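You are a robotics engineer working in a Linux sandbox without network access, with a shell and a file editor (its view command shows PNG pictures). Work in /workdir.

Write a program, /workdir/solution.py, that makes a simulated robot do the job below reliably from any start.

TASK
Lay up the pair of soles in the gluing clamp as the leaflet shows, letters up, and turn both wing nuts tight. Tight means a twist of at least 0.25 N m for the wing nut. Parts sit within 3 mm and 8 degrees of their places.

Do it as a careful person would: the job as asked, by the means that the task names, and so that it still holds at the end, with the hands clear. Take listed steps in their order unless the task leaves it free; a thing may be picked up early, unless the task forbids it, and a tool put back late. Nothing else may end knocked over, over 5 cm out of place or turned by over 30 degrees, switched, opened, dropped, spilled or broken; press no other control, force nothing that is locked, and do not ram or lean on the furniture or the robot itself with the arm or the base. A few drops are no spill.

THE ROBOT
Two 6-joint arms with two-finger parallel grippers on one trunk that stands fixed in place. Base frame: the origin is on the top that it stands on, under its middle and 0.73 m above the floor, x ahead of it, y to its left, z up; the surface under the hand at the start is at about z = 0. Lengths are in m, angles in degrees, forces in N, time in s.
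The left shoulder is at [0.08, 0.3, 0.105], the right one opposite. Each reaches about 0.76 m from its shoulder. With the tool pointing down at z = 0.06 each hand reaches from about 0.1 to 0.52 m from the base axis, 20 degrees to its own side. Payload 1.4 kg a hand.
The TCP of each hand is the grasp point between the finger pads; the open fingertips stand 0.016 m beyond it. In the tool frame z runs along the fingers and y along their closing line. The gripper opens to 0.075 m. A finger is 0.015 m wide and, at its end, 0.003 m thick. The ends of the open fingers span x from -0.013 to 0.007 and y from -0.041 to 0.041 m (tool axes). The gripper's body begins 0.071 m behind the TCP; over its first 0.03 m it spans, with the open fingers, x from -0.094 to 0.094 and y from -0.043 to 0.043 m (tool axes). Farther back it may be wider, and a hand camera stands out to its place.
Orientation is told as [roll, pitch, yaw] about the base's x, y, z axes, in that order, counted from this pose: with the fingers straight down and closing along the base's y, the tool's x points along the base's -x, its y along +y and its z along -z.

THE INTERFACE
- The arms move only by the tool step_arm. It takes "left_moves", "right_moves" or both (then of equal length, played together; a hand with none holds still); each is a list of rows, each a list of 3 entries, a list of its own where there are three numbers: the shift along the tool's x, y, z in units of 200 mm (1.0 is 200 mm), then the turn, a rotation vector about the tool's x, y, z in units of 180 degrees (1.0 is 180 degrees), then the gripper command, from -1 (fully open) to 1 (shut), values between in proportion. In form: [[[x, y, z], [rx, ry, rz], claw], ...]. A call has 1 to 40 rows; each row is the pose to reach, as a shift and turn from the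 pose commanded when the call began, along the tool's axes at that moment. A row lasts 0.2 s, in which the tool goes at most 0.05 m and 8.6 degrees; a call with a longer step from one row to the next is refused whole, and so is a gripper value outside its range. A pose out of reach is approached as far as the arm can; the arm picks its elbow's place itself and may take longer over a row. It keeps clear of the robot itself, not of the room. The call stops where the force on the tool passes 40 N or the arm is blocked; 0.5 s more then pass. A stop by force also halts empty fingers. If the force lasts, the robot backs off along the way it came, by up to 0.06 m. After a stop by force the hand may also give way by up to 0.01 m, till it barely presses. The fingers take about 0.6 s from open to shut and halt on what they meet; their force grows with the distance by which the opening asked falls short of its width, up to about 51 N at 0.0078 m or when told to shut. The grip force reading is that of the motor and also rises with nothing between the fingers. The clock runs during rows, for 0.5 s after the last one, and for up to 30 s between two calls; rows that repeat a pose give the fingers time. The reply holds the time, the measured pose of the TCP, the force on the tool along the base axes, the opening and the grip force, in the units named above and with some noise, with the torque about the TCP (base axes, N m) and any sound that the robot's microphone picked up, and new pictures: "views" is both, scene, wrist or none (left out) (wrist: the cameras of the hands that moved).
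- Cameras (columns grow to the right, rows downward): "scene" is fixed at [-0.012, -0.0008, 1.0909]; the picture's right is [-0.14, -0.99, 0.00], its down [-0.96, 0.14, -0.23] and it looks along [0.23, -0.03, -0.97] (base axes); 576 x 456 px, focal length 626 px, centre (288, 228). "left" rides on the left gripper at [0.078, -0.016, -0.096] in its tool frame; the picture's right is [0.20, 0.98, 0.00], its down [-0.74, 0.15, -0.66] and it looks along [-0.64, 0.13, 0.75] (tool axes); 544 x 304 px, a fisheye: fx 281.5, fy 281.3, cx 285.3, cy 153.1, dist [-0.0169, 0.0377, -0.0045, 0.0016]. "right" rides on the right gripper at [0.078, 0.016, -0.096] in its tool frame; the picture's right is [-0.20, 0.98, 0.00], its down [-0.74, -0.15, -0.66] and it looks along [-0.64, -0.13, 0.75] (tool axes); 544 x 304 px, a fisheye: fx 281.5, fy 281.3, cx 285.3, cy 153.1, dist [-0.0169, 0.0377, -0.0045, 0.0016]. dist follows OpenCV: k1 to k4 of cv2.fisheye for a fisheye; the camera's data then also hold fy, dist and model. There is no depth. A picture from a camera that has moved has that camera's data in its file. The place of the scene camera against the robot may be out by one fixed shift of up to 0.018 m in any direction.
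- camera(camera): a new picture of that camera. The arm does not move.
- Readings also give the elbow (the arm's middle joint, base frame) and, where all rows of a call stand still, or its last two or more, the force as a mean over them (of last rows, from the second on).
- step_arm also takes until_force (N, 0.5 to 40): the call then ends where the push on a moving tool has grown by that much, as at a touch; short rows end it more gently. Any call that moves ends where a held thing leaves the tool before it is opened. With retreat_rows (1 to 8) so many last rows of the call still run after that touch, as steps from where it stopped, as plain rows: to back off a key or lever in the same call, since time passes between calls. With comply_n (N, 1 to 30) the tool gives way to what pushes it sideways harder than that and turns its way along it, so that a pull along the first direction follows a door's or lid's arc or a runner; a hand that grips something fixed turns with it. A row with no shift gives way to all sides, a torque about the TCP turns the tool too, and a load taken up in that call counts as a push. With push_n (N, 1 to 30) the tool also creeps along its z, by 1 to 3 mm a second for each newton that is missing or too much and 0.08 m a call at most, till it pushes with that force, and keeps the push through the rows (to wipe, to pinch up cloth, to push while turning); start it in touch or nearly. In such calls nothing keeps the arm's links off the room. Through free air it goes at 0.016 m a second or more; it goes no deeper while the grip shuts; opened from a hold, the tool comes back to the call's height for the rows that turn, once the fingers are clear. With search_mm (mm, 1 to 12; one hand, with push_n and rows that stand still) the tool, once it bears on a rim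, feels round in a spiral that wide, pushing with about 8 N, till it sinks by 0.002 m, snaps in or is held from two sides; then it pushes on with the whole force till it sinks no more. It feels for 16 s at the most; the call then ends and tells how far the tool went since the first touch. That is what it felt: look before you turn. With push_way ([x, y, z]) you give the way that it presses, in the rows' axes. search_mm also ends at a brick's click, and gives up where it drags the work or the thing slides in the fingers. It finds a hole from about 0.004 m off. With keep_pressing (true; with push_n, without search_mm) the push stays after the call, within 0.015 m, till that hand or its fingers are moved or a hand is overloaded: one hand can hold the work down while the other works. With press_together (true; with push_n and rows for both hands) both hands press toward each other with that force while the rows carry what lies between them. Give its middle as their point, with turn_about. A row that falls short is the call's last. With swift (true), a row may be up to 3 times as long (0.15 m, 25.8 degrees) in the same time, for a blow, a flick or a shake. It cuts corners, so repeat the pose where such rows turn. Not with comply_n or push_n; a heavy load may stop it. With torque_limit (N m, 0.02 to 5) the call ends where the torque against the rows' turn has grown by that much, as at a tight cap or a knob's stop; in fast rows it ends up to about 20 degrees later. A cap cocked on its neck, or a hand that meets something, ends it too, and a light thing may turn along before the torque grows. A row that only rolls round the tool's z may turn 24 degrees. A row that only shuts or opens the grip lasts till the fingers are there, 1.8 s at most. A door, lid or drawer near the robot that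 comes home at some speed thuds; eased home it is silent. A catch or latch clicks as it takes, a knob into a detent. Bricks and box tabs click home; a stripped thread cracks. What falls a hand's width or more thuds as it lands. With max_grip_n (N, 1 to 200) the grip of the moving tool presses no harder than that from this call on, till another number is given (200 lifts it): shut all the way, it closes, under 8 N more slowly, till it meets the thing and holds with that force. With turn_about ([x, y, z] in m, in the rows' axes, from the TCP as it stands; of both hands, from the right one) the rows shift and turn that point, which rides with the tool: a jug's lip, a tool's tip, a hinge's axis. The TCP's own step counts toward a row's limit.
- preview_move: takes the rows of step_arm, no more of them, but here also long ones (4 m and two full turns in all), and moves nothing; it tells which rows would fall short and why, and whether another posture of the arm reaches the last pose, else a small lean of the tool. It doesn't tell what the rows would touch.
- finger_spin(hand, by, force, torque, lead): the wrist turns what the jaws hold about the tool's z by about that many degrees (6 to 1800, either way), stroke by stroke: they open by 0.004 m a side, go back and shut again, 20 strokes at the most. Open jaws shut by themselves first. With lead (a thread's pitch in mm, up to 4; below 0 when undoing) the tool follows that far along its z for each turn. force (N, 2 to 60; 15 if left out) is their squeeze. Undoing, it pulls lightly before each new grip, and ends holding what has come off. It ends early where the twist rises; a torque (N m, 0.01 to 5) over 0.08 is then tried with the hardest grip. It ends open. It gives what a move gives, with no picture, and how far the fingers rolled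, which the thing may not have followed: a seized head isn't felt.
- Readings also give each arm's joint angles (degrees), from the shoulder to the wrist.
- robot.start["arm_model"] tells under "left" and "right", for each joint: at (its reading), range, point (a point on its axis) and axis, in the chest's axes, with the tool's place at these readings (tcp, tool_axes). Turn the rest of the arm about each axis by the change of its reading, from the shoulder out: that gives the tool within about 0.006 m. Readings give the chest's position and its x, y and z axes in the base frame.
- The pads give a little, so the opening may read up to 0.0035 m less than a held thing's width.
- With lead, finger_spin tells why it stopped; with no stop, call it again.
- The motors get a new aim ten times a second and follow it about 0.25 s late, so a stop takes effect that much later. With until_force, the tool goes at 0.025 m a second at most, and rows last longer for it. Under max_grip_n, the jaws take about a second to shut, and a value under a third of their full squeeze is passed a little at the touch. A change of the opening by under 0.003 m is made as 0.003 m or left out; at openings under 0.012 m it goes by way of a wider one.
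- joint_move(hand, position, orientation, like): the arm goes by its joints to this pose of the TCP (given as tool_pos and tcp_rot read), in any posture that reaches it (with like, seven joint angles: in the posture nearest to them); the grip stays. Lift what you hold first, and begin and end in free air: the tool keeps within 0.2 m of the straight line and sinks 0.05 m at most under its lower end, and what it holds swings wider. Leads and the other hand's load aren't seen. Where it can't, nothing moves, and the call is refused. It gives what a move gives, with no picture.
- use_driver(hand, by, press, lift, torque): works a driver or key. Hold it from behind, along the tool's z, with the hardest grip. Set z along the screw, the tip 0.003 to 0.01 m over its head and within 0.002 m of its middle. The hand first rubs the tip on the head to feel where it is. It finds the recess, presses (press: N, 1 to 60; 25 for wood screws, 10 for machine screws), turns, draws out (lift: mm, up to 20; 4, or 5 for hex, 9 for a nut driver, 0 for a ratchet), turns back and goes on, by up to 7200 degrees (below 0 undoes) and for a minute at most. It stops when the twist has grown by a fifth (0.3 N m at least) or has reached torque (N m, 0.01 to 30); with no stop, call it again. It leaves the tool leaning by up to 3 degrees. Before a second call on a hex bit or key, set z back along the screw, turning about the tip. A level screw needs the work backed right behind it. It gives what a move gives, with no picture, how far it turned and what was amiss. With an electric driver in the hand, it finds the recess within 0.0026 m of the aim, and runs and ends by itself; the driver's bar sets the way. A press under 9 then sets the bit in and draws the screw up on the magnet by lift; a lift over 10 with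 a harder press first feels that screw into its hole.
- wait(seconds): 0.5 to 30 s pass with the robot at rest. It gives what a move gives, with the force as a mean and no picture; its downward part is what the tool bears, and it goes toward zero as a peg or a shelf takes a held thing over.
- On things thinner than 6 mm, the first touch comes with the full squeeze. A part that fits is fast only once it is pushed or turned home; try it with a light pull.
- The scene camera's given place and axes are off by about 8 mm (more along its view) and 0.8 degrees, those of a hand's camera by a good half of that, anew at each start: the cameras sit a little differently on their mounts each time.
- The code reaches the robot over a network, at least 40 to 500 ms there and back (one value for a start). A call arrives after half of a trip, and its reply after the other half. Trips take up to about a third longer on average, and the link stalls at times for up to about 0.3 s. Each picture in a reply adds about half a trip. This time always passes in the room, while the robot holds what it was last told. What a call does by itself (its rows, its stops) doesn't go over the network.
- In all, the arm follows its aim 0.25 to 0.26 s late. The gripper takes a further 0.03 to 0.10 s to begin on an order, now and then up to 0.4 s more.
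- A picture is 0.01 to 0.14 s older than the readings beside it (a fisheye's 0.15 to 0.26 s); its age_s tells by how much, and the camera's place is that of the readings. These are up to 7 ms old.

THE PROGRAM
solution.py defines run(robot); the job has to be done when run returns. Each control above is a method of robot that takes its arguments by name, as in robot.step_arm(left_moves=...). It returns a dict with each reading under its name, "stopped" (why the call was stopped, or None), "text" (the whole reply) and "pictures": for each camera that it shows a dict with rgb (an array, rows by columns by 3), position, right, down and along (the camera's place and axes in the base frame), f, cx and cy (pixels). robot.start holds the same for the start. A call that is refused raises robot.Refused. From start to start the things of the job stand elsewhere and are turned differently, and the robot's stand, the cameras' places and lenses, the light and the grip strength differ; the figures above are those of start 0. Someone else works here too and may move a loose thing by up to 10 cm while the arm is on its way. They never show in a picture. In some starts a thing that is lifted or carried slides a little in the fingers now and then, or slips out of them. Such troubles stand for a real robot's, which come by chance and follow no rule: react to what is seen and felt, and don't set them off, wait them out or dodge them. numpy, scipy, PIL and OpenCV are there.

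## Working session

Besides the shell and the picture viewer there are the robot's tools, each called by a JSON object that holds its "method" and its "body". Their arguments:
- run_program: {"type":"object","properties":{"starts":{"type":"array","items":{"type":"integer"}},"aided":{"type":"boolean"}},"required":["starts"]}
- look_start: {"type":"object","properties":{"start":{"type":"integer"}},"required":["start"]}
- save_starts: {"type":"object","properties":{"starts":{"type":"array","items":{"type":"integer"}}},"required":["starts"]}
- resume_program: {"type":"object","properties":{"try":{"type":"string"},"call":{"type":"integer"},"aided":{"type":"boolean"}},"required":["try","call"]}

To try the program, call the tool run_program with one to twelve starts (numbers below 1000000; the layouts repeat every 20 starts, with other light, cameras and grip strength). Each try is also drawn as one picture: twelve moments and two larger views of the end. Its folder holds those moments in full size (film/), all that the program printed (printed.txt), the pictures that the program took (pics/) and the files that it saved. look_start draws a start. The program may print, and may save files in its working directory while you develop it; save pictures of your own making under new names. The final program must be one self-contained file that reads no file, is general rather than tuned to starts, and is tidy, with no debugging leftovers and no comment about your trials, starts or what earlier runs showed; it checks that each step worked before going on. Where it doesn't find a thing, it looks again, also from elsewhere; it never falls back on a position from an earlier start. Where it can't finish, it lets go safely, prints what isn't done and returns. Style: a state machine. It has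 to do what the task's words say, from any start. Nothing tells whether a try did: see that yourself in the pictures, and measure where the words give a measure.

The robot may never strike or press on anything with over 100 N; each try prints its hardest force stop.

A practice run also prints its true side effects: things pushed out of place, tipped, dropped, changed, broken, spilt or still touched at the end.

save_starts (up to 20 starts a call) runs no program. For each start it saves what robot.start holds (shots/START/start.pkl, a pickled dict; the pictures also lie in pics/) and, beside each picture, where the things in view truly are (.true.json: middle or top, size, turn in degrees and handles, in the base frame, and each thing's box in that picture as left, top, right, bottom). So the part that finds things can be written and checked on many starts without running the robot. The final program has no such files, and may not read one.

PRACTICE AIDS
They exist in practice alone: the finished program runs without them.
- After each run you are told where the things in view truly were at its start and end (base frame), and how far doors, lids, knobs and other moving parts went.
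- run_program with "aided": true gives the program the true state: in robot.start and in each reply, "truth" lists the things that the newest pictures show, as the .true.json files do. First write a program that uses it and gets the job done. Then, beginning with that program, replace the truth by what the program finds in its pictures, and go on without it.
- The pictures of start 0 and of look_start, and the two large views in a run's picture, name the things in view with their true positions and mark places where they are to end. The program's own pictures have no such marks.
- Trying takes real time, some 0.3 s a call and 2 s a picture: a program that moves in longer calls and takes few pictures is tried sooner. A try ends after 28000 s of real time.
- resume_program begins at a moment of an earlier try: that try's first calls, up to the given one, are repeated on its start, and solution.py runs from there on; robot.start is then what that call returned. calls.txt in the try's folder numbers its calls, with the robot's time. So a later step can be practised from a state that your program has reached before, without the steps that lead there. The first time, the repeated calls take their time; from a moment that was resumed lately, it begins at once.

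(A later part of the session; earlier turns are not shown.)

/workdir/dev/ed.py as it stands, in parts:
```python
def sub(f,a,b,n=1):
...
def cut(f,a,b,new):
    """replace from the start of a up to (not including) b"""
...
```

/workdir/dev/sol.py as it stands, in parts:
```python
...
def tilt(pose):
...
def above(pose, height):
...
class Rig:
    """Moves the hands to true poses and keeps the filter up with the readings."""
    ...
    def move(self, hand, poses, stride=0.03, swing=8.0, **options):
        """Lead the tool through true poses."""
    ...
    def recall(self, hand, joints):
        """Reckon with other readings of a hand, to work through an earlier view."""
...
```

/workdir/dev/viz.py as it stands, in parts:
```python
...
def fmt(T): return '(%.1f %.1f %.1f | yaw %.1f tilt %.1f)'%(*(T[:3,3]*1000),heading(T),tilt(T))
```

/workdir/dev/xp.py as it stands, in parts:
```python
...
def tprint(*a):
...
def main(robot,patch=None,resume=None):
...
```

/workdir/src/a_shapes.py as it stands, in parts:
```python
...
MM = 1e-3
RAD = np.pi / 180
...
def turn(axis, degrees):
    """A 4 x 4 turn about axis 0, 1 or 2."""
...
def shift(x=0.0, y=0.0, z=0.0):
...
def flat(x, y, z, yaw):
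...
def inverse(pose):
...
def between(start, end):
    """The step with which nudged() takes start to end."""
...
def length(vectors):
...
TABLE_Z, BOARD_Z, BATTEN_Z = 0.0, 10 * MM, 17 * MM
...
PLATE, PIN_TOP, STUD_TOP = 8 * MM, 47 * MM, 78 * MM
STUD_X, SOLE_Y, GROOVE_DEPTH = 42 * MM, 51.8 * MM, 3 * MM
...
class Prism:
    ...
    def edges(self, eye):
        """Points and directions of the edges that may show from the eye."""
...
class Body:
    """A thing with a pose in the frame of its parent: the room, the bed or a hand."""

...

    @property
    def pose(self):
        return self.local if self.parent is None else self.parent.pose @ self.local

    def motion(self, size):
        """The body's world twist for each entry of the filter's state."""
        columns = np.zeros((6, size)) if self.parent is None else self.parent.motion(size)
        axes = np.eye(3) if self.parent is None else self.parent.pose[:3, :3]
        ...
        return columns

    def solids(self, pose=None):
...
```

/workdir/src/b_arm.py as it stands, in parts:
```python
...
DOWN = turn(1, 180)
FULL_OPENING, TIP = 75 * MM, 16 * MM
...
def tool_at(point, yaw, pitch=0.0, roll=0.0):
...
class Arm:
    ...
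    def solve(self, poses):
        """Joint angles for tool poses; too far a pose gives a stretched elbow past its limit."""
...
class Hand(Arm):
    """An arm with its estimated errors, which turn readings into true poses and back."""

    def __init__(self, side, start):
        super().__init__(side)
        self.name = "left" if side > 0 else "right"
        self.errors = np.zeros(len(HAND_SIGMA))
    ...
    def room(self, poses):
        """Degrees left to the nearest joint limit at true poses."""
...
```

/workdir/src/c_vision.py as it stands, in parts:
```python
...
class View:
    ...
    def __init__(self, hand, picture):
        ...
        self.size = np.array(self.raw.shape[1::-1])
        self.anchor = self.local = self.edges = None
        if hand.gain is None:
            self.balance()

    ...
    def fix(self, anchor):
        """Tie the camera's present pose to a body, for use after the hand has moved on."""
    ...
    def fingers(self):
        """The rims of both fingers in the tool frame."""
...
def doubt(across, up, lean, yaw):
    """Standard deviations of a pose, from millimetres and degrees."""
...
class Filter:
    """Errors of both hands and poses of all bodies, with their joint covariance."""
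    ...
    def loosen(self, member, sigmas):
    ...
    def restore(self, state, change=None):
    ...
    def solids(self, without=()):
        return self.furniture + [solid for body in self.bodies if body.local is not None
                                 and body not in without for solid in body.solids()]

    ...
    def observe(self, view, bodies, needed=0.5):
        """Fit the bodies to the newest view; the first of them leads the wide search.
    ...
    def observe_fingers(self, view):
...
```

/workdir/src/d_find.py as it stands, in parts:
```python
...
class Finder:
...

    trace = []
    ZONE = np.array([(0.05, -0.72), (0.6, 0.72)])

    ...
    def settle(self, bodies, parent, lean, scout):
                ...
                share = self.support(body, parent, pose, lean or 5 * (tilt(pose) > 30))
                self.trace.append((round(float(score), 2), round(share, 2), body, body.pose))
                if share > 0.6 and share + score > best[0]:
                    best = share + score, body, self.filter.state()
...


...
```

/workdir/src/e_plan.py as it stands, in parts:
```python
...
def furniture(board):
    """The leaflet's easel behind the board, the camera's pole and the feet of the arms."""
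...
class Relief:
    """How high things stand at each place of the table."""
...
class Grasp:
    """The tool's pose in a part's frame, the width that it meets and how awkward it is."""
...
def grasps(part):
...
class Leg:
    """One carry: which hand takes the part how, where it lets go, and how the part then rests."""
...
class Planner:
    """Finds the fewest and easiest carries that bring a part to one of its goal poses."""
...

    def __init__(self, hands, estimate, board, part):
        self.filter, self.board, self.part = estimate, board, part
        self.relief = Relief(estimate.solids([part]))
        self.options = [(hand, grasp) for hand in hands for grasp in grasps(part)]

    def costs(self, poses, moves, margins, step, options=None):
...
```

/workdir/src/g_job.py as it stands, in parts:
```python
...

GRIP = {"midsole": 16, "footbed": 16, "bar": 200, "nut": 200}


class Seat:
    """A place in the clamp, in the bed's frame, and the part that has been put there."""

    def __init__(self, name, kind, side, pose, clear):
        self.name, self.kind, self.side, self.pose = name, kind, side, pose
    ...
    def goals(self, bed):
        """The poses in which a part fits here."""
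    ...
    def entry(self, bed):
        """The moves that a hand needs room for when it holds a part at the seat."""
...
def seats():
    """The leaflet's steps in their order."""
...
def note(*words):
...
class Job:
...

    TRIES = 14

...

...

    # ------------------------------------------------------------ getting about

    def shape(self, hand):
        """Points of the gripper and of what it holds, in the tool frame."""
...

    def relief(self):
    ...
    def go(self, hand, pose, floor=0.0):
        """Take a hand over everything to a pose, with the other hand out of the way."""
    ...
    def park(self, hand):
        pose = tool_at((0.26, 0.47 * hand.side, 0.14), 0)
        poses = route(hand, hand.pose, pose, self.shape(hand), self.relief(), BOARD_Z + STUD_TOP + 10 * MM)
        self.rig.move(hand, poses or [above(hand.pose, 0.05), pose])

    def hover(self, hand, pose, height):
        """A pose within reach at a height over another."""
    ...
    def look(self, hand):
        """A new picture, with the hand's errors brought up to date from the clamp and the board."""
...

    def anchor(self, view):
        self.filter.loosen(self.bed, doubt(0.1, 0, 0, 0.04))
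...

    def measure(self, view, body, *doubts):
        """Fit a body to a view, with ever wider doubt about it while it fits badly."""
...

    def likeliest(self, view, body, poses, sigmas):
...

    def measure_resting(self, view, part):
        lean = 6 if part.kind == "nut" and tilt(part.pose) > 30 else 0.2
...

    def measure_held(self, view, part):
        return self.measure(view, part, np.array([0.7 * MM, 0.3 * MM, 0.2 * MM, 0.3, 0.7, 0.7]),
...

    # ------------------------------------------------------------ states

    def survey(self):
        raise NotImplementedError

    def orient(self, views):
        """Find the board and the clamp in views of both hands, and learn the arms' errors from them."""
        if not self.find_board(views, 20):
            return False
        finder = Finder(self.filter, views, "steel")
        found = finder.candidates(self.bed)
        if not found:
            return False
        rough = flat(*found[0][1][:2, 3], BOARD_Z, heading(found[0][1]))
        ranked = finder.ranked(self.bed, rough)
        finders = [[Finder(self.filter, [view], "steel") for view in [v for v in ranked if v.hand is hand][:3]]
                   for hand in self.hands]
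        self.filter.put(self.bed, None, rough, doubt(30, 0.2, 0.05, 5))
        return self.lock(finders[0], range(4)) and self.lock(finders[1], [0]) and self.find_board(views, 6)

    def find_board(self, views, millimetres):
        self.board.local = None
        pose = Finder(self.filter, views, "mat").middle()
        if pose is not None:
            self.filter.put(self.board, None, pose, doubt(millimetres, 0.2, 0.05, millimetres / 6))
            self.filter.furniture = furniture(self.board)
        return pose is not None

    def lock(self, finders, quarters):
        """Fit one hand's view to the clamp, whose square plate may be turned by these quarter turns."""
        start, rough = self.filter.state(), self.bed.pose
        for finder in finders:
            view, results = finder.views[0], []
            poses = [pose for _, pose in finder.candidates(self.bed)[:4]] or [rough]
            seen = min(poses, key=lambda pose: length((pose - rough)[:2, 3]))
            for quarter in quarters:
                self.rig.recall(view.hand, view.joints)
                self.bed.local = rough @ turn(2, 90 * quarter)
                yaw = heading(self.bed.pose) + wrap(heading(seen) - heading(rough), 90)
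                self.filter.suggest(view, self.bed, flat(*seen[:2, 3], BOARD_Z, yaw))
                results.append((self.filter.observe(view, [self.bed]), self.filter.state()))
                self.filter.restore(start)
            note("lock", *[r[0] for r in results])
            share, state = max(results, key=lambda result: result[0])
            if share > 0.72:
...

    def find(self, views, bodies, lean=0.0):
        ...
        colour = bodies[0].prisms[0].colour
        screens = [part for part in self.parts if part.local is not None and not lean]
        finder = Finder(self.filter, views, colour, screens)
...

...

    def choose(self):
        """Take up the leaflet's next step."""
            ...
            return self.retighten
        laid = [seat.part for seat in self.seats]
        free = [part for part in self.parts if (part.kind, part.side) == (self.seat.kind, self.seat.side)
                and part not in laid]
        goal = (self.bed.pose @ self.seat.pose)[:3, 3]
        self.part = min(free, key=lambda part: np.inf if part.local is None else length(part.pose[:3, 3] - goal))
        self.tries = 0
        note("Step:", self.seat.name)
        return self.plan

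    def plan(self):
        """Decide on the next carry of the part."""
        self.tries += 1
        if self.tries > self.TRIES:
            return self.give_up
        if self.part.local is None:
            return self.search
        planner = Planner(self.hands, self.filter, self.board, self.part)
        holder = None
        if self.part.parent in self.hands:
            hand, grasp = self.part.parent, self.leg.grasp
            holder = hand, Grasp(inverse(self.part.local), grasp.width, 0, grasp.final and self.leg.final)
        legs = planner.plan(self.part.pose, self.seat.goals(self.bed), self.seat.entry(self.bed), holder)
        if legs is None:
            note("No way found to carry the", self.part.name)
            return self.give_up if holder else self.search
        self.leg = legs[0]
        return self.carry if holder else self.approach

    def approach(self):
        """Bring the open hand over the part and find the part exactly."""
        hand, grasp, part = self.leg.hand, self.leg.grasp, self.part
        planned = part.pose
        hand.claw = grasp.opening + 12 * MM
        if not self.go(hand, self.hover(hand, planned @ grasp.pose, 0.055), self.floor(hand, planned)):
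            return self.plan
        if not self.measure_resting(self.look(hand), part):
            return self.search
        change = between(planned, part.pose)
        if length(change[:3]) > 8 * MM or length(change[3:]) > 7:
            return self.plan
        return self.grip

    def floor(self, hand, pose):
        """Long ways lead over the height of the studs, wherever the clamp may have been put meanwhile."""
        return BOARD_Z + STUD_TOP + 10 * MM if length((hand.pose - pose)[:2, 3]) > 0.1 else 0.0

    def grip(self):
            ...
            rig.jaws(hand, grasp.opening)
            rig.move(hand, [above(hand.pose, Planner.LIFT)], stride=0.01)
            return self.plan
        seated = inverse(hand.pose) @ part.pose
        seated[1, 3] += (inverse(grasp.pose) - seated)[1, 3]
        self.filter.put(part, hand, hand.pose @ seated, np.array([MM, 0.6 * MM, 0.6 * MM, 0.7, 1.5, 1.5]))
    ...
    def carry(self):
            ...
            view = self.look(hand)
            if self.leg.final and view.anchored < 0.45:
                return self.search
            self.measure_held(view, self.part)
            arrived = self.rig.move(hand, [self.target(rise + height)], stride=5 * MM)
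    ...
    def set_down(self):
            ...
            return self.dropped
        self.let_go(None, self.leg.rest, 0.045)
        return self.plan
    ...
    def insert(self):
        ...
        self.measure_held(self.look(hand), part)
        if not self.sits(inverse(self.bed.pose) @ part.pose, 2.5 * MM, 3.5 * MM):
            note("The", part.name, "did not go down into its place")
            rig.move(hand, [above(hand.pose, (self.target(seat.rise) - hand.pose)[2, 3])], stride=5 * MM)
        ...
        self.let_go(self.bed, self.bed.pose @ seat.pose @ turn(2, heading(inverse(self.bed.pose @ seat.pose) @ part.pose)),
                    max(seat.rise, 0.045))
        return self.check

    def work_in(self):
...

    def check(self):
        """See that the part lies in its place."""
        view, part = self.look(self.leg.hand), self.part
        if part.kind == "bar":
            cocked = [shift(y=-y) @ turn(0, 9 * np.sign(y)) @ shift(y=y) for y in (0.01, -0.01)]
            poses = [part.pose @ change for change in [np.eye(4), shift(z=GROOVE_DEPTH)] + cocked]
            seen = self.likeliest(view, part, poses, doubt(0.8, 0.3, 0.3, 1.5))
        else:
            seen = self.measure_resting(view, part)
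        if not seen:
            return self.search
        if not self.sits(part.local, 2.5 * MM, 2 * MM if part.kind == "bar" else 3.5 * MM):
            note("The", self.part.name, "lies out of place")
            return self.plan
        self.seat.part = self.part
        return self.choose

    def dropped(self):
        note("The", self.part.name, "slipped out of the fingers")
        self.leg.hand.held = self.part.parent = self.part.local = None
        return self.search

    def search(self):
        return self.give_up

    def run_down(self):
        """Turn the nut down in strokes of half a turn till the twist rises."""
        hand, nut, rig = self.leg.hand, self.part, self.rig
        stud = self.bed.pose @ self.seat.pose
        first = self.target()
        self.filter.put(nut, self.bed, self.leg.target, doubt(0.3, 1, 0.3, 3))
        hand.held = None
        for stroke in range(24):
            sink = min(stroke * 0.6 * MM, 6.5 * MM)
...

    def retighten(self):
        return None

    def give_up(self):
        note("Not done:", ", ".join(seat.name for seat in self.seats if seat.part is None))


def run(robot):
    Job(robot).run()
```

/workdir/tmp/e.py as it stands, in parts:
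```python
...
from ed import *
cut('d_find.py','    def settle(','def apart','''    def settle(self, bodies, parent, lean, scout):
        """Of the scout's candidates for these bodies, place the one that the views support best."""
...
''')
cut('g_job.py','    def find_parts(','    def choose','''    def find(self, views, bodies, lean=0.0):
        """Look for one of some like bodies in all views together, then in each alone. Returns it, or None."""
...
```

```bash
cd /workdir && cat dev/xp.py dev/rp.py dev/replay.py dev/truth.py dev/tfind.py dev/tfind2.py dev/tfind3.py dev/tplan.py dev/ed.py dev/build.py dev/mont.py; cat solution.py; ls runs bak
```

```text
import sys; sys.path.insert(0,'/workdir/dev')
from truth import *
import sol,time,traceback,glob
LOG=[];FITS=[]
TR=[]
def tprint(*a):
    if not TR: TR.append(open('trace.txt','w'))
    print('[%d]'%(len(LOG)-1),*a,flush=True,file=TR[0])
def _note(*a):
    a=[('%.2f'%x if isinstance(x,float) else x) for x in a]
    tprint('##',*a)
    if a[0]!='Step:' and a[0][0].isupper(): print('[%d]'%(len(LOG)-1),*a)
sol.note=_note
class Rec:
    def __init__(s,r): s.r=r; s.start=r.start; s.Refused=r.Refused
    def __getattr__(s,n):
        def f(**k):
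            t=time.time();o=getattr(s.r,n)(**k);o['wall']=(t,time.time());LOG.append((n,k,o))
            if o.get('stopped'): tprint('STOP',o['stopped'])
            elif 'out of reach' in o['text'] or 'would meet' in o['text']: tprint('TEXT',o['text'].split('\n')[-1])
            if 'sound' in o: tprint('SOUND',o['sound'])
            return o
        return f
def snapshot(job):
    F=job.filter
    return dict(errors=[h.errors.copy() for h in job.hands],joints=[h.joints.copy() for h in job.hands],width=[h.width for h in job.hands],gain=[h.gain for h in job.hands],cov=F.covariance.astype(np.float32),
      bodies=[(None if b.parent is None else 'bed' if b.parent is job.bed else b.parent.name,None if b.local is None else b.local.copy()) for b in F.bodies],
      seats=[None if s.part is None else job.parts.index(s.part) for s in job.seats],reading=[h.reading.copy() for h in job.hands],claw=[h.claw for h in job.hands])
def restore(j,snap):
    F=j.filter
    for i,(h,e,q,w,g) in enumerate(zip(j.hands,snap['errors'],snap['joints'],snap['width'],snap['gain'])):
        h.errors,h.joints,h.width,h.gain,h.held=e.copy(),q,w,g,None
        if 'reading' in snap: h.reading,h.claw=snap['reading'][i],snap['claw'][i];h.aim=h.reading
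    par={None:None,'bed':j.bed,'left':j.hands[0],'right':j.hands[1]}
    for b,(p,l) in zip(F.bodies,snap['bodies']):
        b.parent,b.local=par[p],l;b.prisms=build(b.kind,b.side)
        if b.parent in j.hands:
            b.parent.held=b
            if b.kind in FOAM: b.prisms=build(b.kind,b.side,min(1,b.parent.width/.051))
    F.covariance=snap['cov'].astype(float);F.covariance+=1e-12*np.eye(F.size)
    for st,i in zip(j.seats,snap['seats']): st.part=None if i is None else j.parts[i]
    if j.board.local is not None: F.furniture=furniture(j.board)
STEPS={}
def instrument(job):
    F=job.filter;obs=F.observe
    def observe(view,bodies,needed=.5):
        snap=snapshot(job);b=bodies[0];p0=b.pose;c0=view.camera;view.edges=None
        q=obs(view,bodies,needed);d=between(inverse(c0)@p0,inverse(view.camera)@b.pose)
        FITS.append(dict(call=len(LOG)-1,hand=view.hand.name,bodies=[F.bodies.index(x) for x in bodies],q=q,before=snap,after=snapshot(job)))
        t='%s q%.2f n%d d%.1fmm %.1fdeg'%(b.name,q,0 if view.edges is None else len(view.edges.points),length(d[:3])*1e3,length(d[3:]))
        if b is not job.bed:
            if job.seat and b.parent is not None and length((job.bed.pose@job.seat.pose-b.pose)[:2,3])<.03: t+=' seat'+fmt(inverse(job.bed.pose@job.seat.pose)@b.pose)
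            else: t+=' '+fmt(b.pose)
        tprint(' fit',t);return q
    F.observe=observe
    def run(state=None):
        state=state or job.survey;t0=time.time()
        while state is not None:
            name=state.__name__
            if name=='choose': STEPS[len(LOG)-1]=snapshot(job)
            state=state()
            if name=='plan' and job.leg and state.__name__ in('approach','carry'):
                l=job.leg;tprint('leg',l.hand.name,'final' if l.final else 'relay','grasp',fmt(l.grasp.pose@DOWN),'to',fmt(l.target))
            elif name=='grip': tprint('grip width %.1f'%(job.leg.hand.width*1e3),'inhand',job.part.parent in job.hands and fmt(inverse(job.part.local)@DOWN))
            elif (name,state and state.__name__) not in(('approach','grip'),('choose','plan'),('carry','insert'),('carry','set_down'),('insert','check'),('check','choose')): tprint(name,'->',state and state.__name__)
        tprint('wall %.0fs'%(time.time()-t0),'clock',[o['clock'] for n,k,o in LOG if o and 'clock' in o][-1])
    job.run=run
def save():
    for n,k,o in LOG:
        if o and 'pictures' in o and n=='start': o['pictures'].pop('scene',None)
    pickle.dump(LOG,open('log.pkl','wb'));pickle.dump(FITS,open('fits.pkl','wb'));pickle.dump(STEPS,open('steps.pkl','wb'))
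def aided_survey(job,truth):
    B=bodies_of(truth);free=list(job.filter.bodies);F=job.filter
    for b,p in B:
        m=[x for x in free if (x.kind,x.side)==(b.kind,b.side)][0];free.remove(m)
        F.put(m,None,p,doubt(1,.2,.05,.5) if m in(job.bed,job.board) else doubt(3,.3,.2,2))
    F.furniture=furniture(job.board)
    for h in job.hands:
        for x,y,yaw,pitch in ((.39,.30,0,-8),(.24,.32,0,0),(.24,.14,-20,0),(.38,.14,-20,-15),(.26,.10,-90,0))+(((.24,.48,10,0),(.38,.46,10,-12)) if h.side<0 else ()):
            T=tool_at((x,y*h.side,.135),yaw*h.side,pitch)
            job.go(h,job.hover(h,T,0));v=job.look(h);F.observe_fingers(v)
    return job.choose
class Dummy:
    def __init__(s,start): s.start=start
def main(robot,patch=None,resume=None):
    r=Rec(robot);state=None
    if resume:
        d=glob.glob('/workdir/runs/%s*'%resume[0])[0];start=pickle.load(open(d+'/log.pkl','rb'))[0][2]
        job=Job(Dummy(start));job.rig.robot=r;restore(job,pickle.load(open(d+'/steps.pkl','rb'))[resume[1]])
        LOG.append(('start',{},start));LOG.extend([('old',{},{})]*resume[1]);state=job.choose
    else: LOG.append(('start',{},r.start));job=Job(r)
    instrument(job)
    try:
        if patch: patch(job,r)
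        job.run(state)
    except Exception: traceback.print_exc()
    finally: save()
from truth import *
from replay import crop,wire,sheet
import glob
from xp import restore
class Dummy:
    def __init__(s,start): s.start=start
class Run:
    def __init__(s,name):
        s.dir=glob.glob('/workdir/runs/%s*'%name)[0]
        s.L=pickle.load(open(s.dir+'/log.pkl','rb'));s.FITS=pickle.load(open(s.dir+'/fits.pkl','rb'))
        s.job=Job(Dummy(s.L[0][2]))
    def restore(s,snap): restore(s.job,snap)
    def view(s,call,when='after',k=-1):
        f=[f for f in s.FITS if f['call']==call][k];s.restore(f[when]);s.f=f
        h=s.job.hands[f['hand']=='right'];return View(h,s.L[call][2]['pictures'][h.name])
    def calls(s): return sorted({f['call'] for f in s.FITS})
def topview(v,frame,z,lo,hi,res=.0004,gain=1.5):
    xs=np.arange(hi[0],lo[0],-res);ys=np.arange(hi[1],lo[1],-res);G=np.stack([*np.meshgrid(xs,ys,indexing='ij'),np.full((len(xs),len(ys)),z)],-1)
    im=pick_up(v.image,v.project(v.camera,carry(frame,G)))
    im=np.clip(im*gain,0,255).astype(np.uint8)
    for x in np.arange(np.ceil(lo[0]*100),hi[0]*100): 
        r=int((hi[0]-x/100)/res);cv2.line(im,(0,r),(6,r),(255,255,0));cv2.putText(im,'%d'%(x*10),(8,r+3),0,.3,(255,255,0))
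    for y in np.arange(np.ceil(lo[1]*100),hi[1]*100):
        c=int((hi[1]-y/100)/res);cv2.line(im,(c,0),(c,6),(255,255,0))
        if y%2==0: cv2.putText(im,'%d'%(y*10),(c-10,16),0,.3,(255,255,0))
    return im
def overlay(r,call,scale=2):
    v=r.view(call);es=[]
    for f in [f for f in r.FITS if f['call']==call]:
        B=[r.job.filter.bodies[i] for i in f['bodies']]
        if any(b.local is None for b in B): continue
        e=body_edges(v,B,r.job.filter.solids(B))
        if len(e.points)==0: continue
        e.match(3);o,w=e.nearest(np.zeros(len(e.points)),1);e.fits=(w>0)&(abs(o)<1);es.append(e)
    return draw(v,es,scale)
def calls(r,a,b):
    for i in range(a,min(b+1,len(r.L))):
        n,k,o=r.L[i]
        if n=='step_arm':
            h='right' if 'right_moves' in k else 'left';m=k[h+'_moves']
            print(i,h[0],len(m),np.round(np.array(m[-1][0])*200,1),np.round(np.array(m[-1][1])*180,1),'%.2f'%m[-1][2],{a:b for a,b in k.items() if 'moves' not in a and a!='push_way'},'p',np.array(o[h+'_tool_pos'])*1000,'F',o[h+'_contact_force'],'T',o[h+'_torque'],'w',o[h+'_width'],o[h+'_grip_force'],o['stopped'] or '')
        else: print(i,n)
from viz import *
def replay(run, bodies_fn=None, stop=None):
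    """yield (idx, view) with hands updated from the log"""
    L=pickle.load(open(run+'/log.pkl','rb'))
    start=L[0][2]
    H=[Hand(1,start),Hand(-1,start)]
    return L,start,H
def crop(view,P,half=40,scale=8,gain=1.6,lines=()):
    cam=view.camera;c=view.project(cam,np.array([P]))[0];x0,y0=int(c[0])-half,int(c[1])-half*2//3
    M=np.float32([[scale,0,-(x0)*scale+ (scale-1)/2],[0,scale,-(y0)*scale+(scale-1)/2]])
    im=cv2.warpAffine(np.clip(view.image*gain,0,255).astype(np.uint8),M,(2*half*scale,half*4//3*scale),flags=cv2.INTER_CUBIC)
    for pts in lines:
        q=view.project(cam,pts)@M[:,:2].T+M[:,2]
        cv2.polylines(im,[np.int32(q*16)],True,(255,0,255),1,cv2.LINE_AA,4)
    return im
def wire(body):
    out=[]
    for p,T in body.solids():
        for r in p.rings:
            for z in (p.low,p.high): out.append(carry(T,np.c_[r,np.full(len(r),z)]))
    return out
def sheet(run,idx=None,cols=3,scale=1.0,gain=1.4):
    L=pickle.load(open(run+'/log.pkl','rb'))
    pics=[(i,list(o['pictures'].values())[0]) for i,(n,k,o) in enumerate(L) if i and o.get('pictures')]
    if isinstance(idx,slice): pics=pics[idx]
    elif idx is not None: pics=[p for p in pics if p[0] in idx]
    mont([np.clip(p['rgb']*gain,0,255).astype(np.uint8) for i,p in pics],cols,scale=scale,labels=[i for i,_ in pics])
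from viz import *
import json,glob
def layout(s):
    out=[]
    for f in sorted(glob.glob(f'/workdir/shots/{s}/pics/*.true.json')):
        d=json.load(open(f)); d=d if isinstance(d,list) else d.get('things',d.get('truth'))
        for t in d:
            if not any(t['name']==o['name'] and np.allclose(t['centre'],o['centre'],atol=.003) for o in out): out.append(t)
    return out
KIND={'outsole':'outsole','midsole':'midsole','footbed':'footbed','pad':'pad','bar':'bar','washer':'washer','nut':'nut','clamp bed':'bed','board':'board'}
def kind_of(t):
    k=[v for n,v in KIND.items() if t['name'].endswith(n)]
    if not k: return None,0
    return k[0],(1 if 'left' in t['name'] else -1 if 'right' in t['name'] else 0)
def pose_of(t):
    k,side=kind_of(t);c=t['centre'];z=t['foot_top_z'][0]
    if k=='bed': return flat(c[0],c[1],.01,t['yaw']+90)
    if k=='board': return flat(c[0],c[1],0,t['yaw']+90)
    if k=='nut' and t['tilt']>45: return flat(*c[:2],.0185,t['yaw'])@turn(0,90)@shift(z=-.0115)
    return flat(c[0],c[1],z,t['yaw'])
def bodies_of(T):
    out=[]
    for t in T:
        k,side=kind_of(t)
        if k: out.append((Body(k,k,side),pose_of(t)))
    if not any(b.kind=='board' for b,_ in out):
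        c=[t for t in T if t['name']=='black left outsole'][0]['centre'];out.append((Body('board','board'),flat(c[0]+.052,c[1]-.174,0,0)))
    return out
from rp import *
import time
def load(name):
    d=glob.glob('/workdir/runs/%s*'%name)[0];L=pickle.load(open(d+'/log.pkl','rb'));job=Job(Dummy(L[0][2]))
    views=[View(h,L[0][2]['pictures'][h.name]) for h in job.hands]
    for n,k,o in L[1:]:
        if n=='camera': h=job.hands[k['camera']=='right'];views.append(View(h,o['pictures'][h.name]))
        else:
            for h in job.hands: h.read(o)
    return job,views,bodies_of(layout(int(d.split('start')[1])%20))
RUNS=['021_start%d'%s for s in (20,21,29,35,38,39)]
if __name__=='__main__':
  for name in RUNS:
    job,views,B=load(name);F=job.filter;t=time.time();tr={b.kind:p for b,p in B}
    print(name,[h.gain for h in job.hands])
    c=Finder(F,views,'mat',[]).candidates(job.board,swing=25)
    print(' board',fmt(tr['board']),*['%.2f %s'%(s,fmt(p)) for s,p in c[:2]],'%.1fs'%(time.time()-t))
    F.put(job.board,None,c[0][1],doubt(15,.2,.05,2));F.furniture=furniture(job.board)
    for h in job.hands:
        t=time.time();c=Finder(F,[v for v in views if v.hand is h],'steel',[]).candidates(job.bed)
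        print(' bed',fmt(tr['bed']),*['%.2f %s'%(s,fmt(p)) for s,p in c[:2]],'%.1fs'%(time.time()-t))
from tfind import *
import sol
sol.note=lambda *a:print('  ',*[('%.2f'%x if isinstance(x,float) else x) for x in a],end=';')
for name in (sys.argv[1:] or RUNS):
    job,views,B=load(name);F=job.filter;t=time.time();tr={b.kind:p for b,p in B}
    full=job.board.prisms;job.board.prisms=full[:2]
    ok=job.orient(views);print()
    rel=lambda:fmt(inverse(inverse(tr['bed'])@tr['board'])@inverse(job.bed.pose)@job.board.pose)
    print(name,ok,'bed',fmt(inverse(tr['bed'])@job.bed.pose),'board err',rel(),'%.0fs'%(time.time()-t))
    if not ok: continue
    qs=[]
    for v in sorted(views,key=lambda v:length((carry(v.camera,(0,0,.25))-job.bed.pose[:3,3])[:2])):
        job.rig.recall(v.hand,v.joints);job.anchor(v);f=F.observe_fingers(v);v.fix(job.board);qs.append('%s%d:%.2f'%(v.hand.name[0],views.index(v),v.anchored))
    print('  ',*qs);print('   board err',rel(),fmt(job.board.pose))
    F.furniture=furniture(job.board);job.board.prisms=full
    pickle.dump((job,views,B),open('/workdir/tmp/%s.pkl'%name,'wb'))
from tfind import *
import sol
for name in (sys.argv[1:] or RUNS):
    job,views,B=pickle.load(open('/workdir/tmp/%s.pkl'%name,'rb'));tr={b.kind:p for b,p in B};t=time.time();Finder.trace.clear()
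    job.find_parts(views);W=tr['board']@inverse(job.board.pose)
    def err(b,pose):
        c=[p for x,p in B if x.kind==b.kind];p=min(c,key=lambda p:length((p-W@pose)[:2,3]));x=[x for x,q in B if q is p][0]
        d=between(p,W@pose);per={'bar':180,'washer':1,'nut':180 if tilt(p)<30 else 360}.get(b.kind,360)
        return '%s%.0f,%.0f,%.0f/%.0f%s'%('WRONG' if x.side!=b.side else '',*d[:3]*1000,wrap(heading(W@pose)-heading(p),per),'' if abs(tilt(p)-tilt(pose))<30 else 'REST')
    print(name,'%.0fs'%(time.time()-t),*['%s:%s'%(p.kind[:3],'LOST' if p.local is None else err(p,p.pose)) for p in job.parts])
    pickle.dump((job,None,B),open('/workdir/tmp/%s_f.pkl'%name,'wb'))
    if len(sys.argv)==2:
        for s,q,b,p in Finder.trace: print('    ',b.name,s,q,err(b,p))
from truth import *
import time
start=pickle.load(open('/workdir/shots/0/start.pkl','rb'))
def test(s,verbose=False):
    H=[Hand(1,start),Hand(-1,start)];B=bodies_of(layout(s));F=Filter(H,[b for b,_ in B])
    for b,p in B:F.put(b,None,p,[1e-3]*6)
    g=lambda k:[b for b,_ in B if b.kind==k]
    bed,board=g('bed')[0],g('board')[0];F.furniture=furniture(board);used=[];out=[];t0=time.time()
    for seat in seats():
        part=[b for b in g(seat.kind) if b.side==seat.side and b not in used][0];used.append(part)
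        P=Planner(H,F,board,part);goals=seat.goals(bed);P.cost=0;legs=P.plan(part.pose,goals,seat.entry(bed))
        if legs is None: out.append(seat.kind[:3]+':NONE');part.local=goals[0];continue
        txt='';pose=part.pose
        for l in legs:
            pts=np.vstack([gripper_points(l.grasp.width,.008),carry(inverse(l.grasp.pose),part.points)])
            r=route(l.hand,shift(z=.02)@pose@l.grasp.pose,shift(z=seat.rise if l.final else .02)@l.target@l.grasp.pose,pts,P.relief)
            txt+=l.hand.name[0].upper()+'%d'%round(tilt(l.target@l.grasp.pose@DOWN))+('!' if r is None else '')
            if verbose: print(seat.name,l.hand.name,fmt(pose@l.grasp.pose@DOWN),'->',fmt(l.target@l.grasp.pose@DOWN),'grasp',fmt(l.grasp.pose@DOWN),r and '%.0f %.0f'%(max(p[2,3] for p in r)*1000,max(tilt(p@DOWN) for p in r)))
            pose=l.rest
        out.append(seat.kind[:3]+':'+txt);part.local=pose
    print(s,' '.join(out),'%.0fs'%(time.time()-t0),flush=True)
if __name__=='__main__':
    if len(sys.argv)>1: test(int(sys.argv[1]),True)
    else:
        for s in range(20): test(s)
def sub(f,a,b,n=1):
    f='/workdir/src/'+f if '/' not in f else f
    s=open(f).read();assert a in s,(f,a);assert n!=1 or s.count(a)==1,('many',f,a);open(f,'w').write(s.replace(a,b))
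def cut(f,a,b,new):
    """replace from the start of a up to (not including) b"""
    f='/workdir/src/'+f if '/' not in f else f
    s=open(f).read();i=s.index(a);j=s.index(b,i+1) if b else len(s);open(f,'w').write(s[:i]+new+s[j:])
import glob
src=''.join(open(f).read() for f in sorted(glob.glob('/workdir/src/*.py'))).rstrip()+'\n'
open('/workdir/dev/sol.py','w').write(src)
import sys,pickle,cv2,numpy as np
def mont(ims,cols,out='/workdir/tmp/a.png',scale=1,labels=None):
    ims=[np.ascontiguousarray(i) for i in ims]
    if scale!=1: ims=[cv2.resize(i,None,fx=scale,fy=scale,interpolation=cv2.INTER_CUBIC if scale>1 else cv2.INTER_AREA) for i in ims]
    if labels is not None:
        ims=[i.copy() for i in ims]
        for i,l in zip(ims,labels): cv2.putText(i,str(l),(4,16),cv2.FONT_HERSHEY_SIMPLEX,0.5,(255,255,0),1)
    h=max(i.shape[0] for i in ims);w=max(i.shape[1] for i in ims)
    ims=[np.pad(i,((0,h-i.shape[0]),(0,w-i.shape[1]),(0,0))) for i in ims]
    while len(ims)%cols: ims.append(np.zeros_like(ims[0]))
    cv2.imwrite(out,np.vstack([np.hstack(ims[i:i+cols]) for i in range(0,len(ims),cols)])[...,::-1])
if __name__=='__main__':
    L=pickle.load(open(sys.argv[1]+'/log.pkl','rb'));idx=[int(a) for a in sys.argv[4:]]
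    mont([L[i]['pictures'][L[i]['side']]['rgb'] for i in idx],int(sys.argv[2]),scale=float(sys.argv[3]),labels=idx)
import sys; sys.path.insert(0,'/workdir/dev')
from xp import *
def patch(job,r):
    def survey():
        job.filter.furniture=furniture(type('B',(),{'pose':flat(.29,0,0,0)}))
        for h in job.hands:
            for x,y,yaw,pitch in ((.38,.47,10,-10),(.23,.48,10,0),(.22,.31,0,0),(.22,.14,-20,0),(.26,.10,-90,0),(.26,-.03,-90,0),(.38,.12,-20,-15)):
                T=tool_at((x,y*h.side,.145),yaw*h.side,pitch)
                ok=job.go(h,job.hover(h,T,0),.11);v=job.rig.look(h);tprint(ok,fmt(h.pose@DOWN))
    job.survey=survey
def run(robot): main(robot,patch)
bak:
src_1229_2146
src_1229_2250

runs:
002_start1
003_start1
004_start3
005_start3
006_start4
007_start4
008_start4
009_start4
010_start4
011_start4
012_start4
013_start4
014_start4
015_start4
016_start4
017_start4
018_start4
019_start4
020_start4
021_start20
021_start21
021_start29
021_start35
021_start38
021_start39
```

View /workdir/start0/pics/000_scene.png

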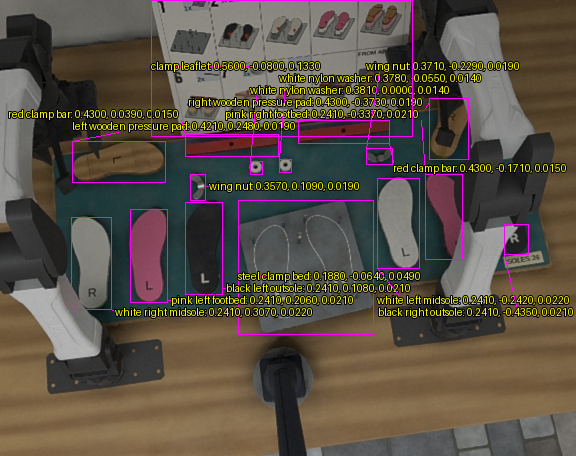

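```bash
cd /workdir && cp -r src bak/src_1230_0010 && cat > tmp/e1.py <<'EOF'
import sys; sys.path.insert(0,'/workdir/dev')
from ed import *
sub('a_shapes.py','''    @property
    def pose(self):
        return self.local if''','''    @property
    def known(self):
        return self.local is not None and (self.parent is None or self.parent.known)

    @property
    def pose(self):
        return self.local if''')
sub('b_arm.py','''true poses and back."""

''','''true poses and back."""

    known = True

''')
sub('c_vision.py','''        return self.furniture + [solid for body in self.bodies if body.local is not None
                                 and body not in without for solid in body.solids()]''',
'''        return self.furniture + [solid for body in self.bodies if body.known and body not in without
                                 for solid in body.solids()]''')
sub('c_vision.py','''        self.anchor = self.local = self.edges = None
''','''        self.anchor = self.local = self.edges = None
        self.shows_clamp = False
''')
sub('d_find.py','''    trace = []
''','')
sub('d_find.py','''                self.trace.append((round(float(score), 2), round(share, 2), body, body.pose))
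''','')
sub('e_plan.py','''    def __init__(self, hands, estimate, board, part):
        self.filter, self.board, self.part = estimate, board, part
        self.relief = Relief(estimate.solids([part]))
        self.options = [(hand, grasp) for hand in hands for grasp in grasps(part)]
''','''    def __init__(self, options, estimate, board, part):
        self.options, self.filter, self.board, self.part = list(options), estimate, board, part
        self.relief = Relief(estimate.solids([part]))
''')
J='g_job.py'
sub(J,'''GRIP = {"midsole": 16, "footbed": 16, "bar": 200, "nut": 200}
''','''GRIP = {"midsole": 16, "footbed": 16, "bar": 200, "nut": 200}
# Above this height nothing stands on the board.
SKY = BOARD_Z + STUD_TOP + 22 * MM
# The left hand's places for looking over its half of the table: x, y, yaw and pitch.
POSTS = np.array([(0.39, 0.30, 0, -8), (0.38, 0.47, 10, -10), (0.23, 0.48, 10, 0), (0.22, 0.31, 0, 0),
                  (0.22, 0.14, -20, 0), (0.26, 0.10, -90, 0), (0.26, -0.03, -90, 0), (0.38, 0.12, -20, -15)])
''')
cut(J,'''    TRIES = 14''','''    # ------------------------------------------------------------ getting about''','''    TRIES, SURVEYS = 20, 8

    def __init__(self, robot):
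        self.hands = [Hand(1, robot.start), Hand(-1, robot.start)]
        self.bed, self.board, self.seats = Body("bed", "bed"), Body("board", "board"), seats()
        self.parts = [Body(seat.name if seat.side else seat.kind, seat.kind, seat.side) for seat in self.seats]
        self.filter = Filter(self.hands, [self.bed, self.board] + self.parts)
        self.rig = Rig(robot, self.hands, self.filter)
        self.seat = self.part = self.leg = self.options = None
        self.tries = self.searches = self.surveys = 0

    def run(self):
        state = self.survey
        while state is not None:
            state = state()

    @property
    def laid(self):
        return [seat.part for seat in self.seats if seat.part is not None]

''')
sub(J,'''self.relief(), BOARD_Z + STUD_TOP + 10 * MM)
        self.rig.move(hand, poses or''','''self.relief(), SKY)
        self.rig.move(hand, poses or''')
cut(J,'''    def anchor(self, view):''','''    def measure(self, view''','''    def anchor(self, view, needed=0.45):
        self.filter.loosen(self.bed, doubt(0.1, 0, 0, 0.04))
        marks = [self.bed] + [part for part in self.laid if part.kind != "nut"][-6:]
        view.edges = None
        if self.filter.observe(view, marks + [self.board], needed) >= needed:
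            fits = view.edges.fits[view.edges.owner < len(marks)]
            view.shows_clamp = fits.sum() > 0.5 * len(fits) + 3
        return view

    def clamp_in_place(self, view):
        """Whether the view shows the clamp where it was, or only a little pushed aside."""
        start = self.filter.state()
        if not view.shows_clamp:
            self.filter.loosen(self.bed, doubt(4, 0, 0, 3))
            if not self.anchor(view, 0.65).shows_clamp:
                self.filter.restore(start)
        return view.shows_clamp

''')
cut(J,'''    # ------------------------------------------------------------ states''','''    def orient(self''','''    def tour(self):
        """Pictures from all posts of both hands; later tours stray from the posts."""
        views = []
        for hand in self.hands:
            if hand.held is None:
                hand.claw = FULL_OPENING
            strays = self.filter.random.uniform(-1, 1, POSTS.shape) * (0.02, 0.04, 20, 4) * (self.surveys > 1)
            for x, y, yaw, pitch in POSTS + strays:
                self.go(hand, self.hover(hand, tool_at((x, y * hand.side, 0.145), yaw * hand.side, pitch), 0), SKY)
                views.append(self.rig.look(hand))
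        return views

''')
sub(J,'''            note("lock", *[r[0] for r in results])
''','')
sub(J,'''if part.local is not None and not lean]''','''if part.known and not lean]''')
sub(J,'''    def choose(self):''','''    # ------------------------------------------------------------ states

    def survey(self):
        """Look over the whole table and find the board, the clamp and the loose parts."""
        self.surveys += 1
        if self.surveys > self.SURVEYS:
            return self.give_up
        views = self.tour()
        self.bed.local = None
        if self.part is None or self.part.parent not in self.hands:
            for part in set(self.parts) - set(self.laid):
                part.local = None
        # The battens are left out while it is not known what covers them.
        prisms, self.board.prisms = self.board.prisms, self.board.prisms[:2]
        if self.orient(views):
            clamp = self.bed.pose[:3, 3]
            for view in sorted(views, key=lambda view: length((carry(view.camera, (0, 0, 0.25)) - clamp)[:2])):
                self.rig.recall(view.hand, view.joints)
                self.anchor(view)
                if view.hand.held is None:
                    self.filter.observe_fingers(view)
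                view.fix(self.board)
        else:
            self.bed.local = None
        self.board.prisms = prisms
        for hand in self.hands:
            self.rig.recall(hand, hand.solve(hand.reading))
        if not self.bed.known:
            note("The clamp was not found; looking again")
            return self.survey
        self.filter.furniture = furniture(self.board)
        for lean in (0, 8):
            self.find_parts(views, lean)
        return self.choose if self.seat is None else self.plan

    def search(self):
        """Look for the part from several sides round the place where it was."""
        hand, part = self.leg.hand, self.part
        place, part.local, views = part.pose[:3, 3], None, []
        self.searches += 1
        if self.searches % 3 == 0:
            return self.survey
        bearing = np.arctan2(*(place - hand.base)[1::-1]) / RAD
        self.rig.move(hand, [self.hover(hand, hand.pose, max(SKY + TIP - hand.pose[2, 3], 0))], stride=0.015)
        hand.claw = FULL_OPENING
        for back, yaw in ((0.02, 0), (0.04, 60), (0.11, 0), (0.04, -60)):
            pose = flat(*place[:2], SKY + TIP, bearing + yaw) @ shift(x=-back) @ DOWN
            self.go(hand, self.hover(hand, pose, 0), SKY)
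            views.append(self.look(hand))
            views[-1].fix(self.board)
            if len(views) % 2 == 0 and self.find(views, [part]):
                return self.plan
        return self.plan if self.find(views, [part], 8) else self.survey

    def choose(self):''')
cut(J,'''        laid = [seat.part for seat in self.seats]
        free =''','''    def approach(self):''','''        free = [part for part in self.parts if (part.kind, part.side) == (self.seat.kind, self.seat.side)
                and part not in self.laid]
        goal = (self.bed.pose @ self.seat.pose)[:3, 3]
        self.part = min(free, key=lambda part: length(part.pose[:3, 3] - goal) if part.known else np.inf)
        self.options = [(hand, grasp) for hand in self.hands for grasp in grasps(self.part)]
        self.tries = self.searches = 0
        note("Step:", self.seat.name)
        return self.plan

    def plan(self):
        """Decide on the next carry of the part."""
        self.tries += 1
        if self.tries > self.TRIES:
            return self.give_up
        if not self.part.known:
            note("The", self.part.name, "was not found; looking again")
            return self.survey
        planner = Planner(self.options, self.filter, self.board, self.part)
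        holder = None
        if self.part.parent in self.hands:
            hand, grasp = self.part.parent, self.leg.grasp
            holder = hand, Grasp(inverse(self.part.local), grasp.width, 0, grasp.final and self.leg.final)
        legs = planner.plan(self.part.pose, self.seat.goals(self.bed), self.seat.entry(self.bed), holder)
        if legs is None:
            note("No way found to carry the", self.part.name)
            return self.give_up if holder else self.survey
        self.leg = legs[0]
        return self.carry if holder else self.approach

''')
sub(J,'''self.floor(hand, planned)):
            return self.plan
        if not self.measure_resting(self.look(hand), part):
            return self.search
''','''self.floor(hand, planned)):
            grasp.cost += 8
            return self.plan
        view = self.look(hand)
        if not self.measure_resting(view, part):
            local, part.local = part.local, None
            view.fix(self.board)
            if not self.find([view], [part]):
                part.local = local
                return self.search
''')
sub(J,'''        return BOARD_Z + STUD_TOP + 10 * MM if length((hand.pose - pose)[:2, 3]) > 0.1 else 0.0''',
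'''        return SKY - 12 * MM if length((hand.pose - pose)[:2, 3]) > 0.1 else 0.0''')
sub(J,'''            rig.move(hand, [above(hand.pose, Planner.LIFT)], stride=0.01)
            return self.plan
''','''            rig.move(hand, [above(hand.pose, Planner.LIFT)], stride=0.01)
            grasp.cost += 4
            return self.search
''')
sub(J,'''            if self.leg.final and view.anchored < 0.45:
                return self.search
''','''            if self.leg.final and not self.clamp_in_place(view):
                note("The clamp is not where it was")
                return self.survey
''')
sub(J,'''self.let_go(None, self.leg.rest, 0.045)''','''self.let_go(self.board, self.leg.rest, 0.045)''')
sub(J,'''@ part.pose, 2.5 * MM, 3.5 * MM):
            note("The", part.name, "did not''','''@ part.pose, 2.5 * MM if seat.side else 5 * MM, 3.5 * MM):
            note("The", part.name, "did not''')
sub(J,'''                    max(seat.rise, 0.045))
        return self.check
''','''                    max(seat.rise, 0.045))
        return self.check_bar if part.kind == "bar" else self.check
''')
cut(J,'''    def check(self):''','''    def run_down(self):''','''    def check(self):
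        """See that the part lies in its place."""
        if not self.measure_resting(self.look(self.leg.hand), self.part):
            return self.search
        if not self.sits(self.part.local, 2.5 * MM, 3.5 * MM):
            note("The", self.part.name, "lies out of place")
            return self.plan
        self.seat.part = self.part
        return self.choose

    def check_bar(self):
        """See from the side that the bar lies down in the grooves, and not on their rims."""
        hand, bar = self.leg.hand, self.part
        cocked = [shift(y=-y) @ turn(0, 9 * np.sign(y)) @ shift(y=y) for y in (0.01, -0.01)]
        changes, level, seen = [np.eye(4), shift(z=GROOVE_DEPTH)] + cocked, bar.local, False
        for pose in sorted((hand.pose @ shift(y=y) for y in (0.085, -0.085)), key=lambda pose: -hand.room(pose)):
            self.go(hand, self.hover(hand, pose, 0))
            view = self.look(hand)
            if self.likeliest(view, bar, [self.bed.pose @ level @ change for change in changes], doubt(0.6, 0.15, 0.15, 1)):
                seen = True
                if self.sits(bar.local, 2.5 * MM, 2 * MM):
                    self.seat.part = bar
                    return self.choose
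        note("The bar lies out of place")
        return self.plan if seen else self.search

    def dropped(self):
        """Take it that the part has fallen under the hand."""
        note("The", self.part.name, "slipped out of the fingers")
        self.let_go(self.board, self.part.pose, Planner.LIFT)
        return self.search

''')
cut(J,'''    def retighten(self):''','''def run(robot):''','''    def retighten(self):
        return self.finish

    def give_up(self):
        """Put down whatever is in the fingers."""
        for hand in self.hands:
            if hand.held is not None:
                gap = self.relief().gap(hand.pose[None], self.shape(hand), 0)[0]
                self.rig.move(hand, [above(hand.pose, -gap)], stride=5 * MM)
                self.let_go(self.board, self.part.pose, 0.045)
        return self.finish

    def finish(self):
        """Take the hands away and tell what is left undone."""
        for hand in self.hands:
            self.park(hand)
        left = [seat.name for seat in self.seats if seat.part is None]
        note("Not done: " + ", ".join(left) if left else "The soles are laid up and both wing nuts are tight")


''')
X='/workdir/dev/xp.py'
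sub(X,'''import sys; sys.path.insert(0,'/workdir/dev')
from truth import *
''','''import os; os.environ['OMP_NUM_THREADS']=os.environ['OPENBLAS_NUM_THREADS']='1'
import sys; sys.path.insert(0,'/workdir/dev')
from truth import *
cv2.setNumThreads(1)
''')
sub(X,'''par={None:None,'bed':j.bed,''','''par={None:None,'bed':j.bed,'board':j.board,''')
sub(X,'''        state=state or job.survey;t0=time.time()
''','''        state=state or job.survey;t0=time.time()
        job.leg=job.leg or Leg(job.hands[0],None,None)
''')
sub(X,'''            if name=='plan' and job.leg and''','''            if name=='survey' and job.bed.known: tprint('survey: bed',fmt(job.bed.pose),'board',fmt(job.board.pose),*['\\n     %s %s'%(p.name,fmt(p.pose) if p.known else 'LOST') for p in job.parts if p not in job.laid])
            if name=='plan' and job.leg and''')
sub(X,'''        q=obs(view,bodies,needed);d=between(inverse(c0)@p0,inverse(view.camera)@b.pose)
''','''        q=obs(view,bodies,needed);d=between(inverse(c0)@p0,inverse(view.camera)@b.pose)
        if view.anchor is not None or getattr(job,'now','')=='survey':
            if q>.55 and view.anchor is not None and job.now!='survey': tprint('   cand',b.name,'q%.2f'%q,fmt(b.pose))
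            return q
''')
sub(X,'''            name=state.__name__
''','''            name=job.now=state.__name__
''')
sub(X,'''        if b is not job.bed:
            if job.seat and b.parent is not None and''','''        if b is not job.bed:
            if job.seat and b.parent is not None and job.bed.known and''')
EOF
python3 tmp/e1.py && python3 dev/build.py && cat > solution.py <<'EOF'
import os; os.environ['OMP_NUM_THREADS']=os.environ['OPENBLAS_NUM_THREADS']='1'
import sys; sys.path.insert(0,'/workdir/dev')
from xp import *
def run(robot): main(robot,None,('020',406))
EOF
python3 -c "import solution" && sed -n 1,30p dev/viz.py && tail -30 runs/020_start4/trace.txt
```

```text
import sys; sys.path.insert(0,'/workdir/dev')
import pickle
from sol import *
from mont import mont
np.set_printoptions(precision=3,suppress=True,linewidth=200)
def draw(view,edges_list,scale=2,gain=1.5):
    im=cv2.resize(np.clip(view.image*gain,0,255).astype(np.uint8),None,fx=scale,fy=scale,interpolation=cv2.INTER_CUBIC)
    for e in edges_list:
        for p,ok in zip(e.pixels,getattr(e,'fits',np.ones(len(e.pixels),bool))):
            cv2.circle(im,tuple(np.int32(((p+0.5)*scale-0.5)*16)),16,(0,255,0) if ok else (255,0,255),-1,cv2.LINE_AA,4)
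    return im
def fmt(T): return '(%.1f %.1f %.1f | yaw %.1f tilt %.1f)'%(*(T[:3,3]*1000),heading(T),tilt(T))
[378]  fit bar q0.90 n73 d0.1mm 0.1deg seat(-1.4 -0.0 36.9 | yaw 179.7 tilt 0.4)
[388]  fit bed q0.67 n375 d0.8mm 0.3deg
[388]  fit bar q0.90 n59 d0.7mm 1.1deg seat(2.6 -0.8 -0.3 | yaw 179.7 tilt 0.4)
[388] ## The bar did not go down into its place
[389] insert -> plan
[389] leg right final grasp (6.5 0.3 18.0 | yaw 179.8 tilt 21.9) to (251.4 -121.0 58.0 | yaw -91.3 tilt 0.1)
[391]  fit bed q0.76 n352 d2.1mm 0.3deg
[391]  fit bar q0.95 n75 d0.7mm 0.2deg seat(-2.9 0.8 39.6 | yaw 180.0 tilt 0.5)
[393]  fit bed q0.78 n352 d0.9mm 0.1deg
[393]  fit bar q0.92 n75 d0.1mm 0.0deg seat(-2.0 0.0 38.4 | yaw 179.9 tilt 0.5)
[403]  fit bed q0.66 n375 d0.7mm 0.2deg
[403]  fit bar q0.91 n53 d0.1mm 0.9deg seat(2.0 -0.5 -0.6 | yaw 179.5 tilt 0.3)
[406]  fit bed q0.81 n391 d2.4mm 0.3deg
[406]  fit bar q0.90 n79 d0.6mm 0.1deg seat(0.4 -0.5 0.1 | yaw 179.6 tilt 0.1)
[406]  fit bar q0.78 n81 d1.8mm 0.3deg seat(-1.7 -0.2 2.6 | yaw 179.7 tilt 0.1)
[406]  fit bar q0.80 n82 d2.0mm 0.2deg seat(-0.5 -1.7 1.5 | yaw 179.7 tilt 9.0)
[406]  fit bar q0.61 n96 d1.1mm 0.2deg seat(-0.6 0.7 1.4 | yaw 179.6 tilt 8.9)
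[406] ## Step: toe washer
[406] leg right final grasp (-0.0 0.0 18.0 | yaw 0.0 tilt 0.0) to (335.2 -122.6 67.9 | yaw 88.7 tilt 0.1)
[408]  fit bed q0.85 n149 d1.5mm 0.4deg
[408]  fit washer q0.29 n62 d0.0mm 0.0deg (419.0 -100.0 10.0 | yaw 26.0 tilt 0.0)
[408]  fit washer q0.31 n62 d0.0mm 0.0deg (419.0 -100.0 10.0 | yaw 26.0 tilt 0.0)
[408]  fit washer q0.60 n55 d9.9mm 7.3deg (423.1 -107.3 4.9 | yaw 25.3 tilt 7.2)
[408] approach -> plan
[408] ## No way found to carry the washer
[408] plan -> search
[408] search -> give_up
[408] ## Not done: toe washer, heel washer, toe nut, heel nut
[408] give_up -> None
[408] wall 703s clock 782.2
```

```bash
cd /workdir && cat > tmp/e2.py <<'EOF'
import sys; sys.path.insert(0,'/workdir/dev')
from ed import *
J='g_job.py'
cut(J,'''    def measure_resting(self''','''    def measure_held(''','''    def measure_resting(self, view, part, *wider):
        lean = 6 if part.kind == "nut" and tilt(part.pose) > 30 else 0.2
        return self.measure(view, part, doubt(2, 0.2, lean, 3), doubt(5, 0.3, lean, 6), *wider)

''')
sub(J,'''        if not self.measure_resting(self.look(self.leg.hand), self.part):''','''        if not self.measure_resting(self.look(self.leg.hand), self.part, doubt(4, 3, 4, 6)):''')
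EOF
python3 tmp/e2.py && python3 dev/build.py && python3 -c "import solution"
```

```text
(no output)
```

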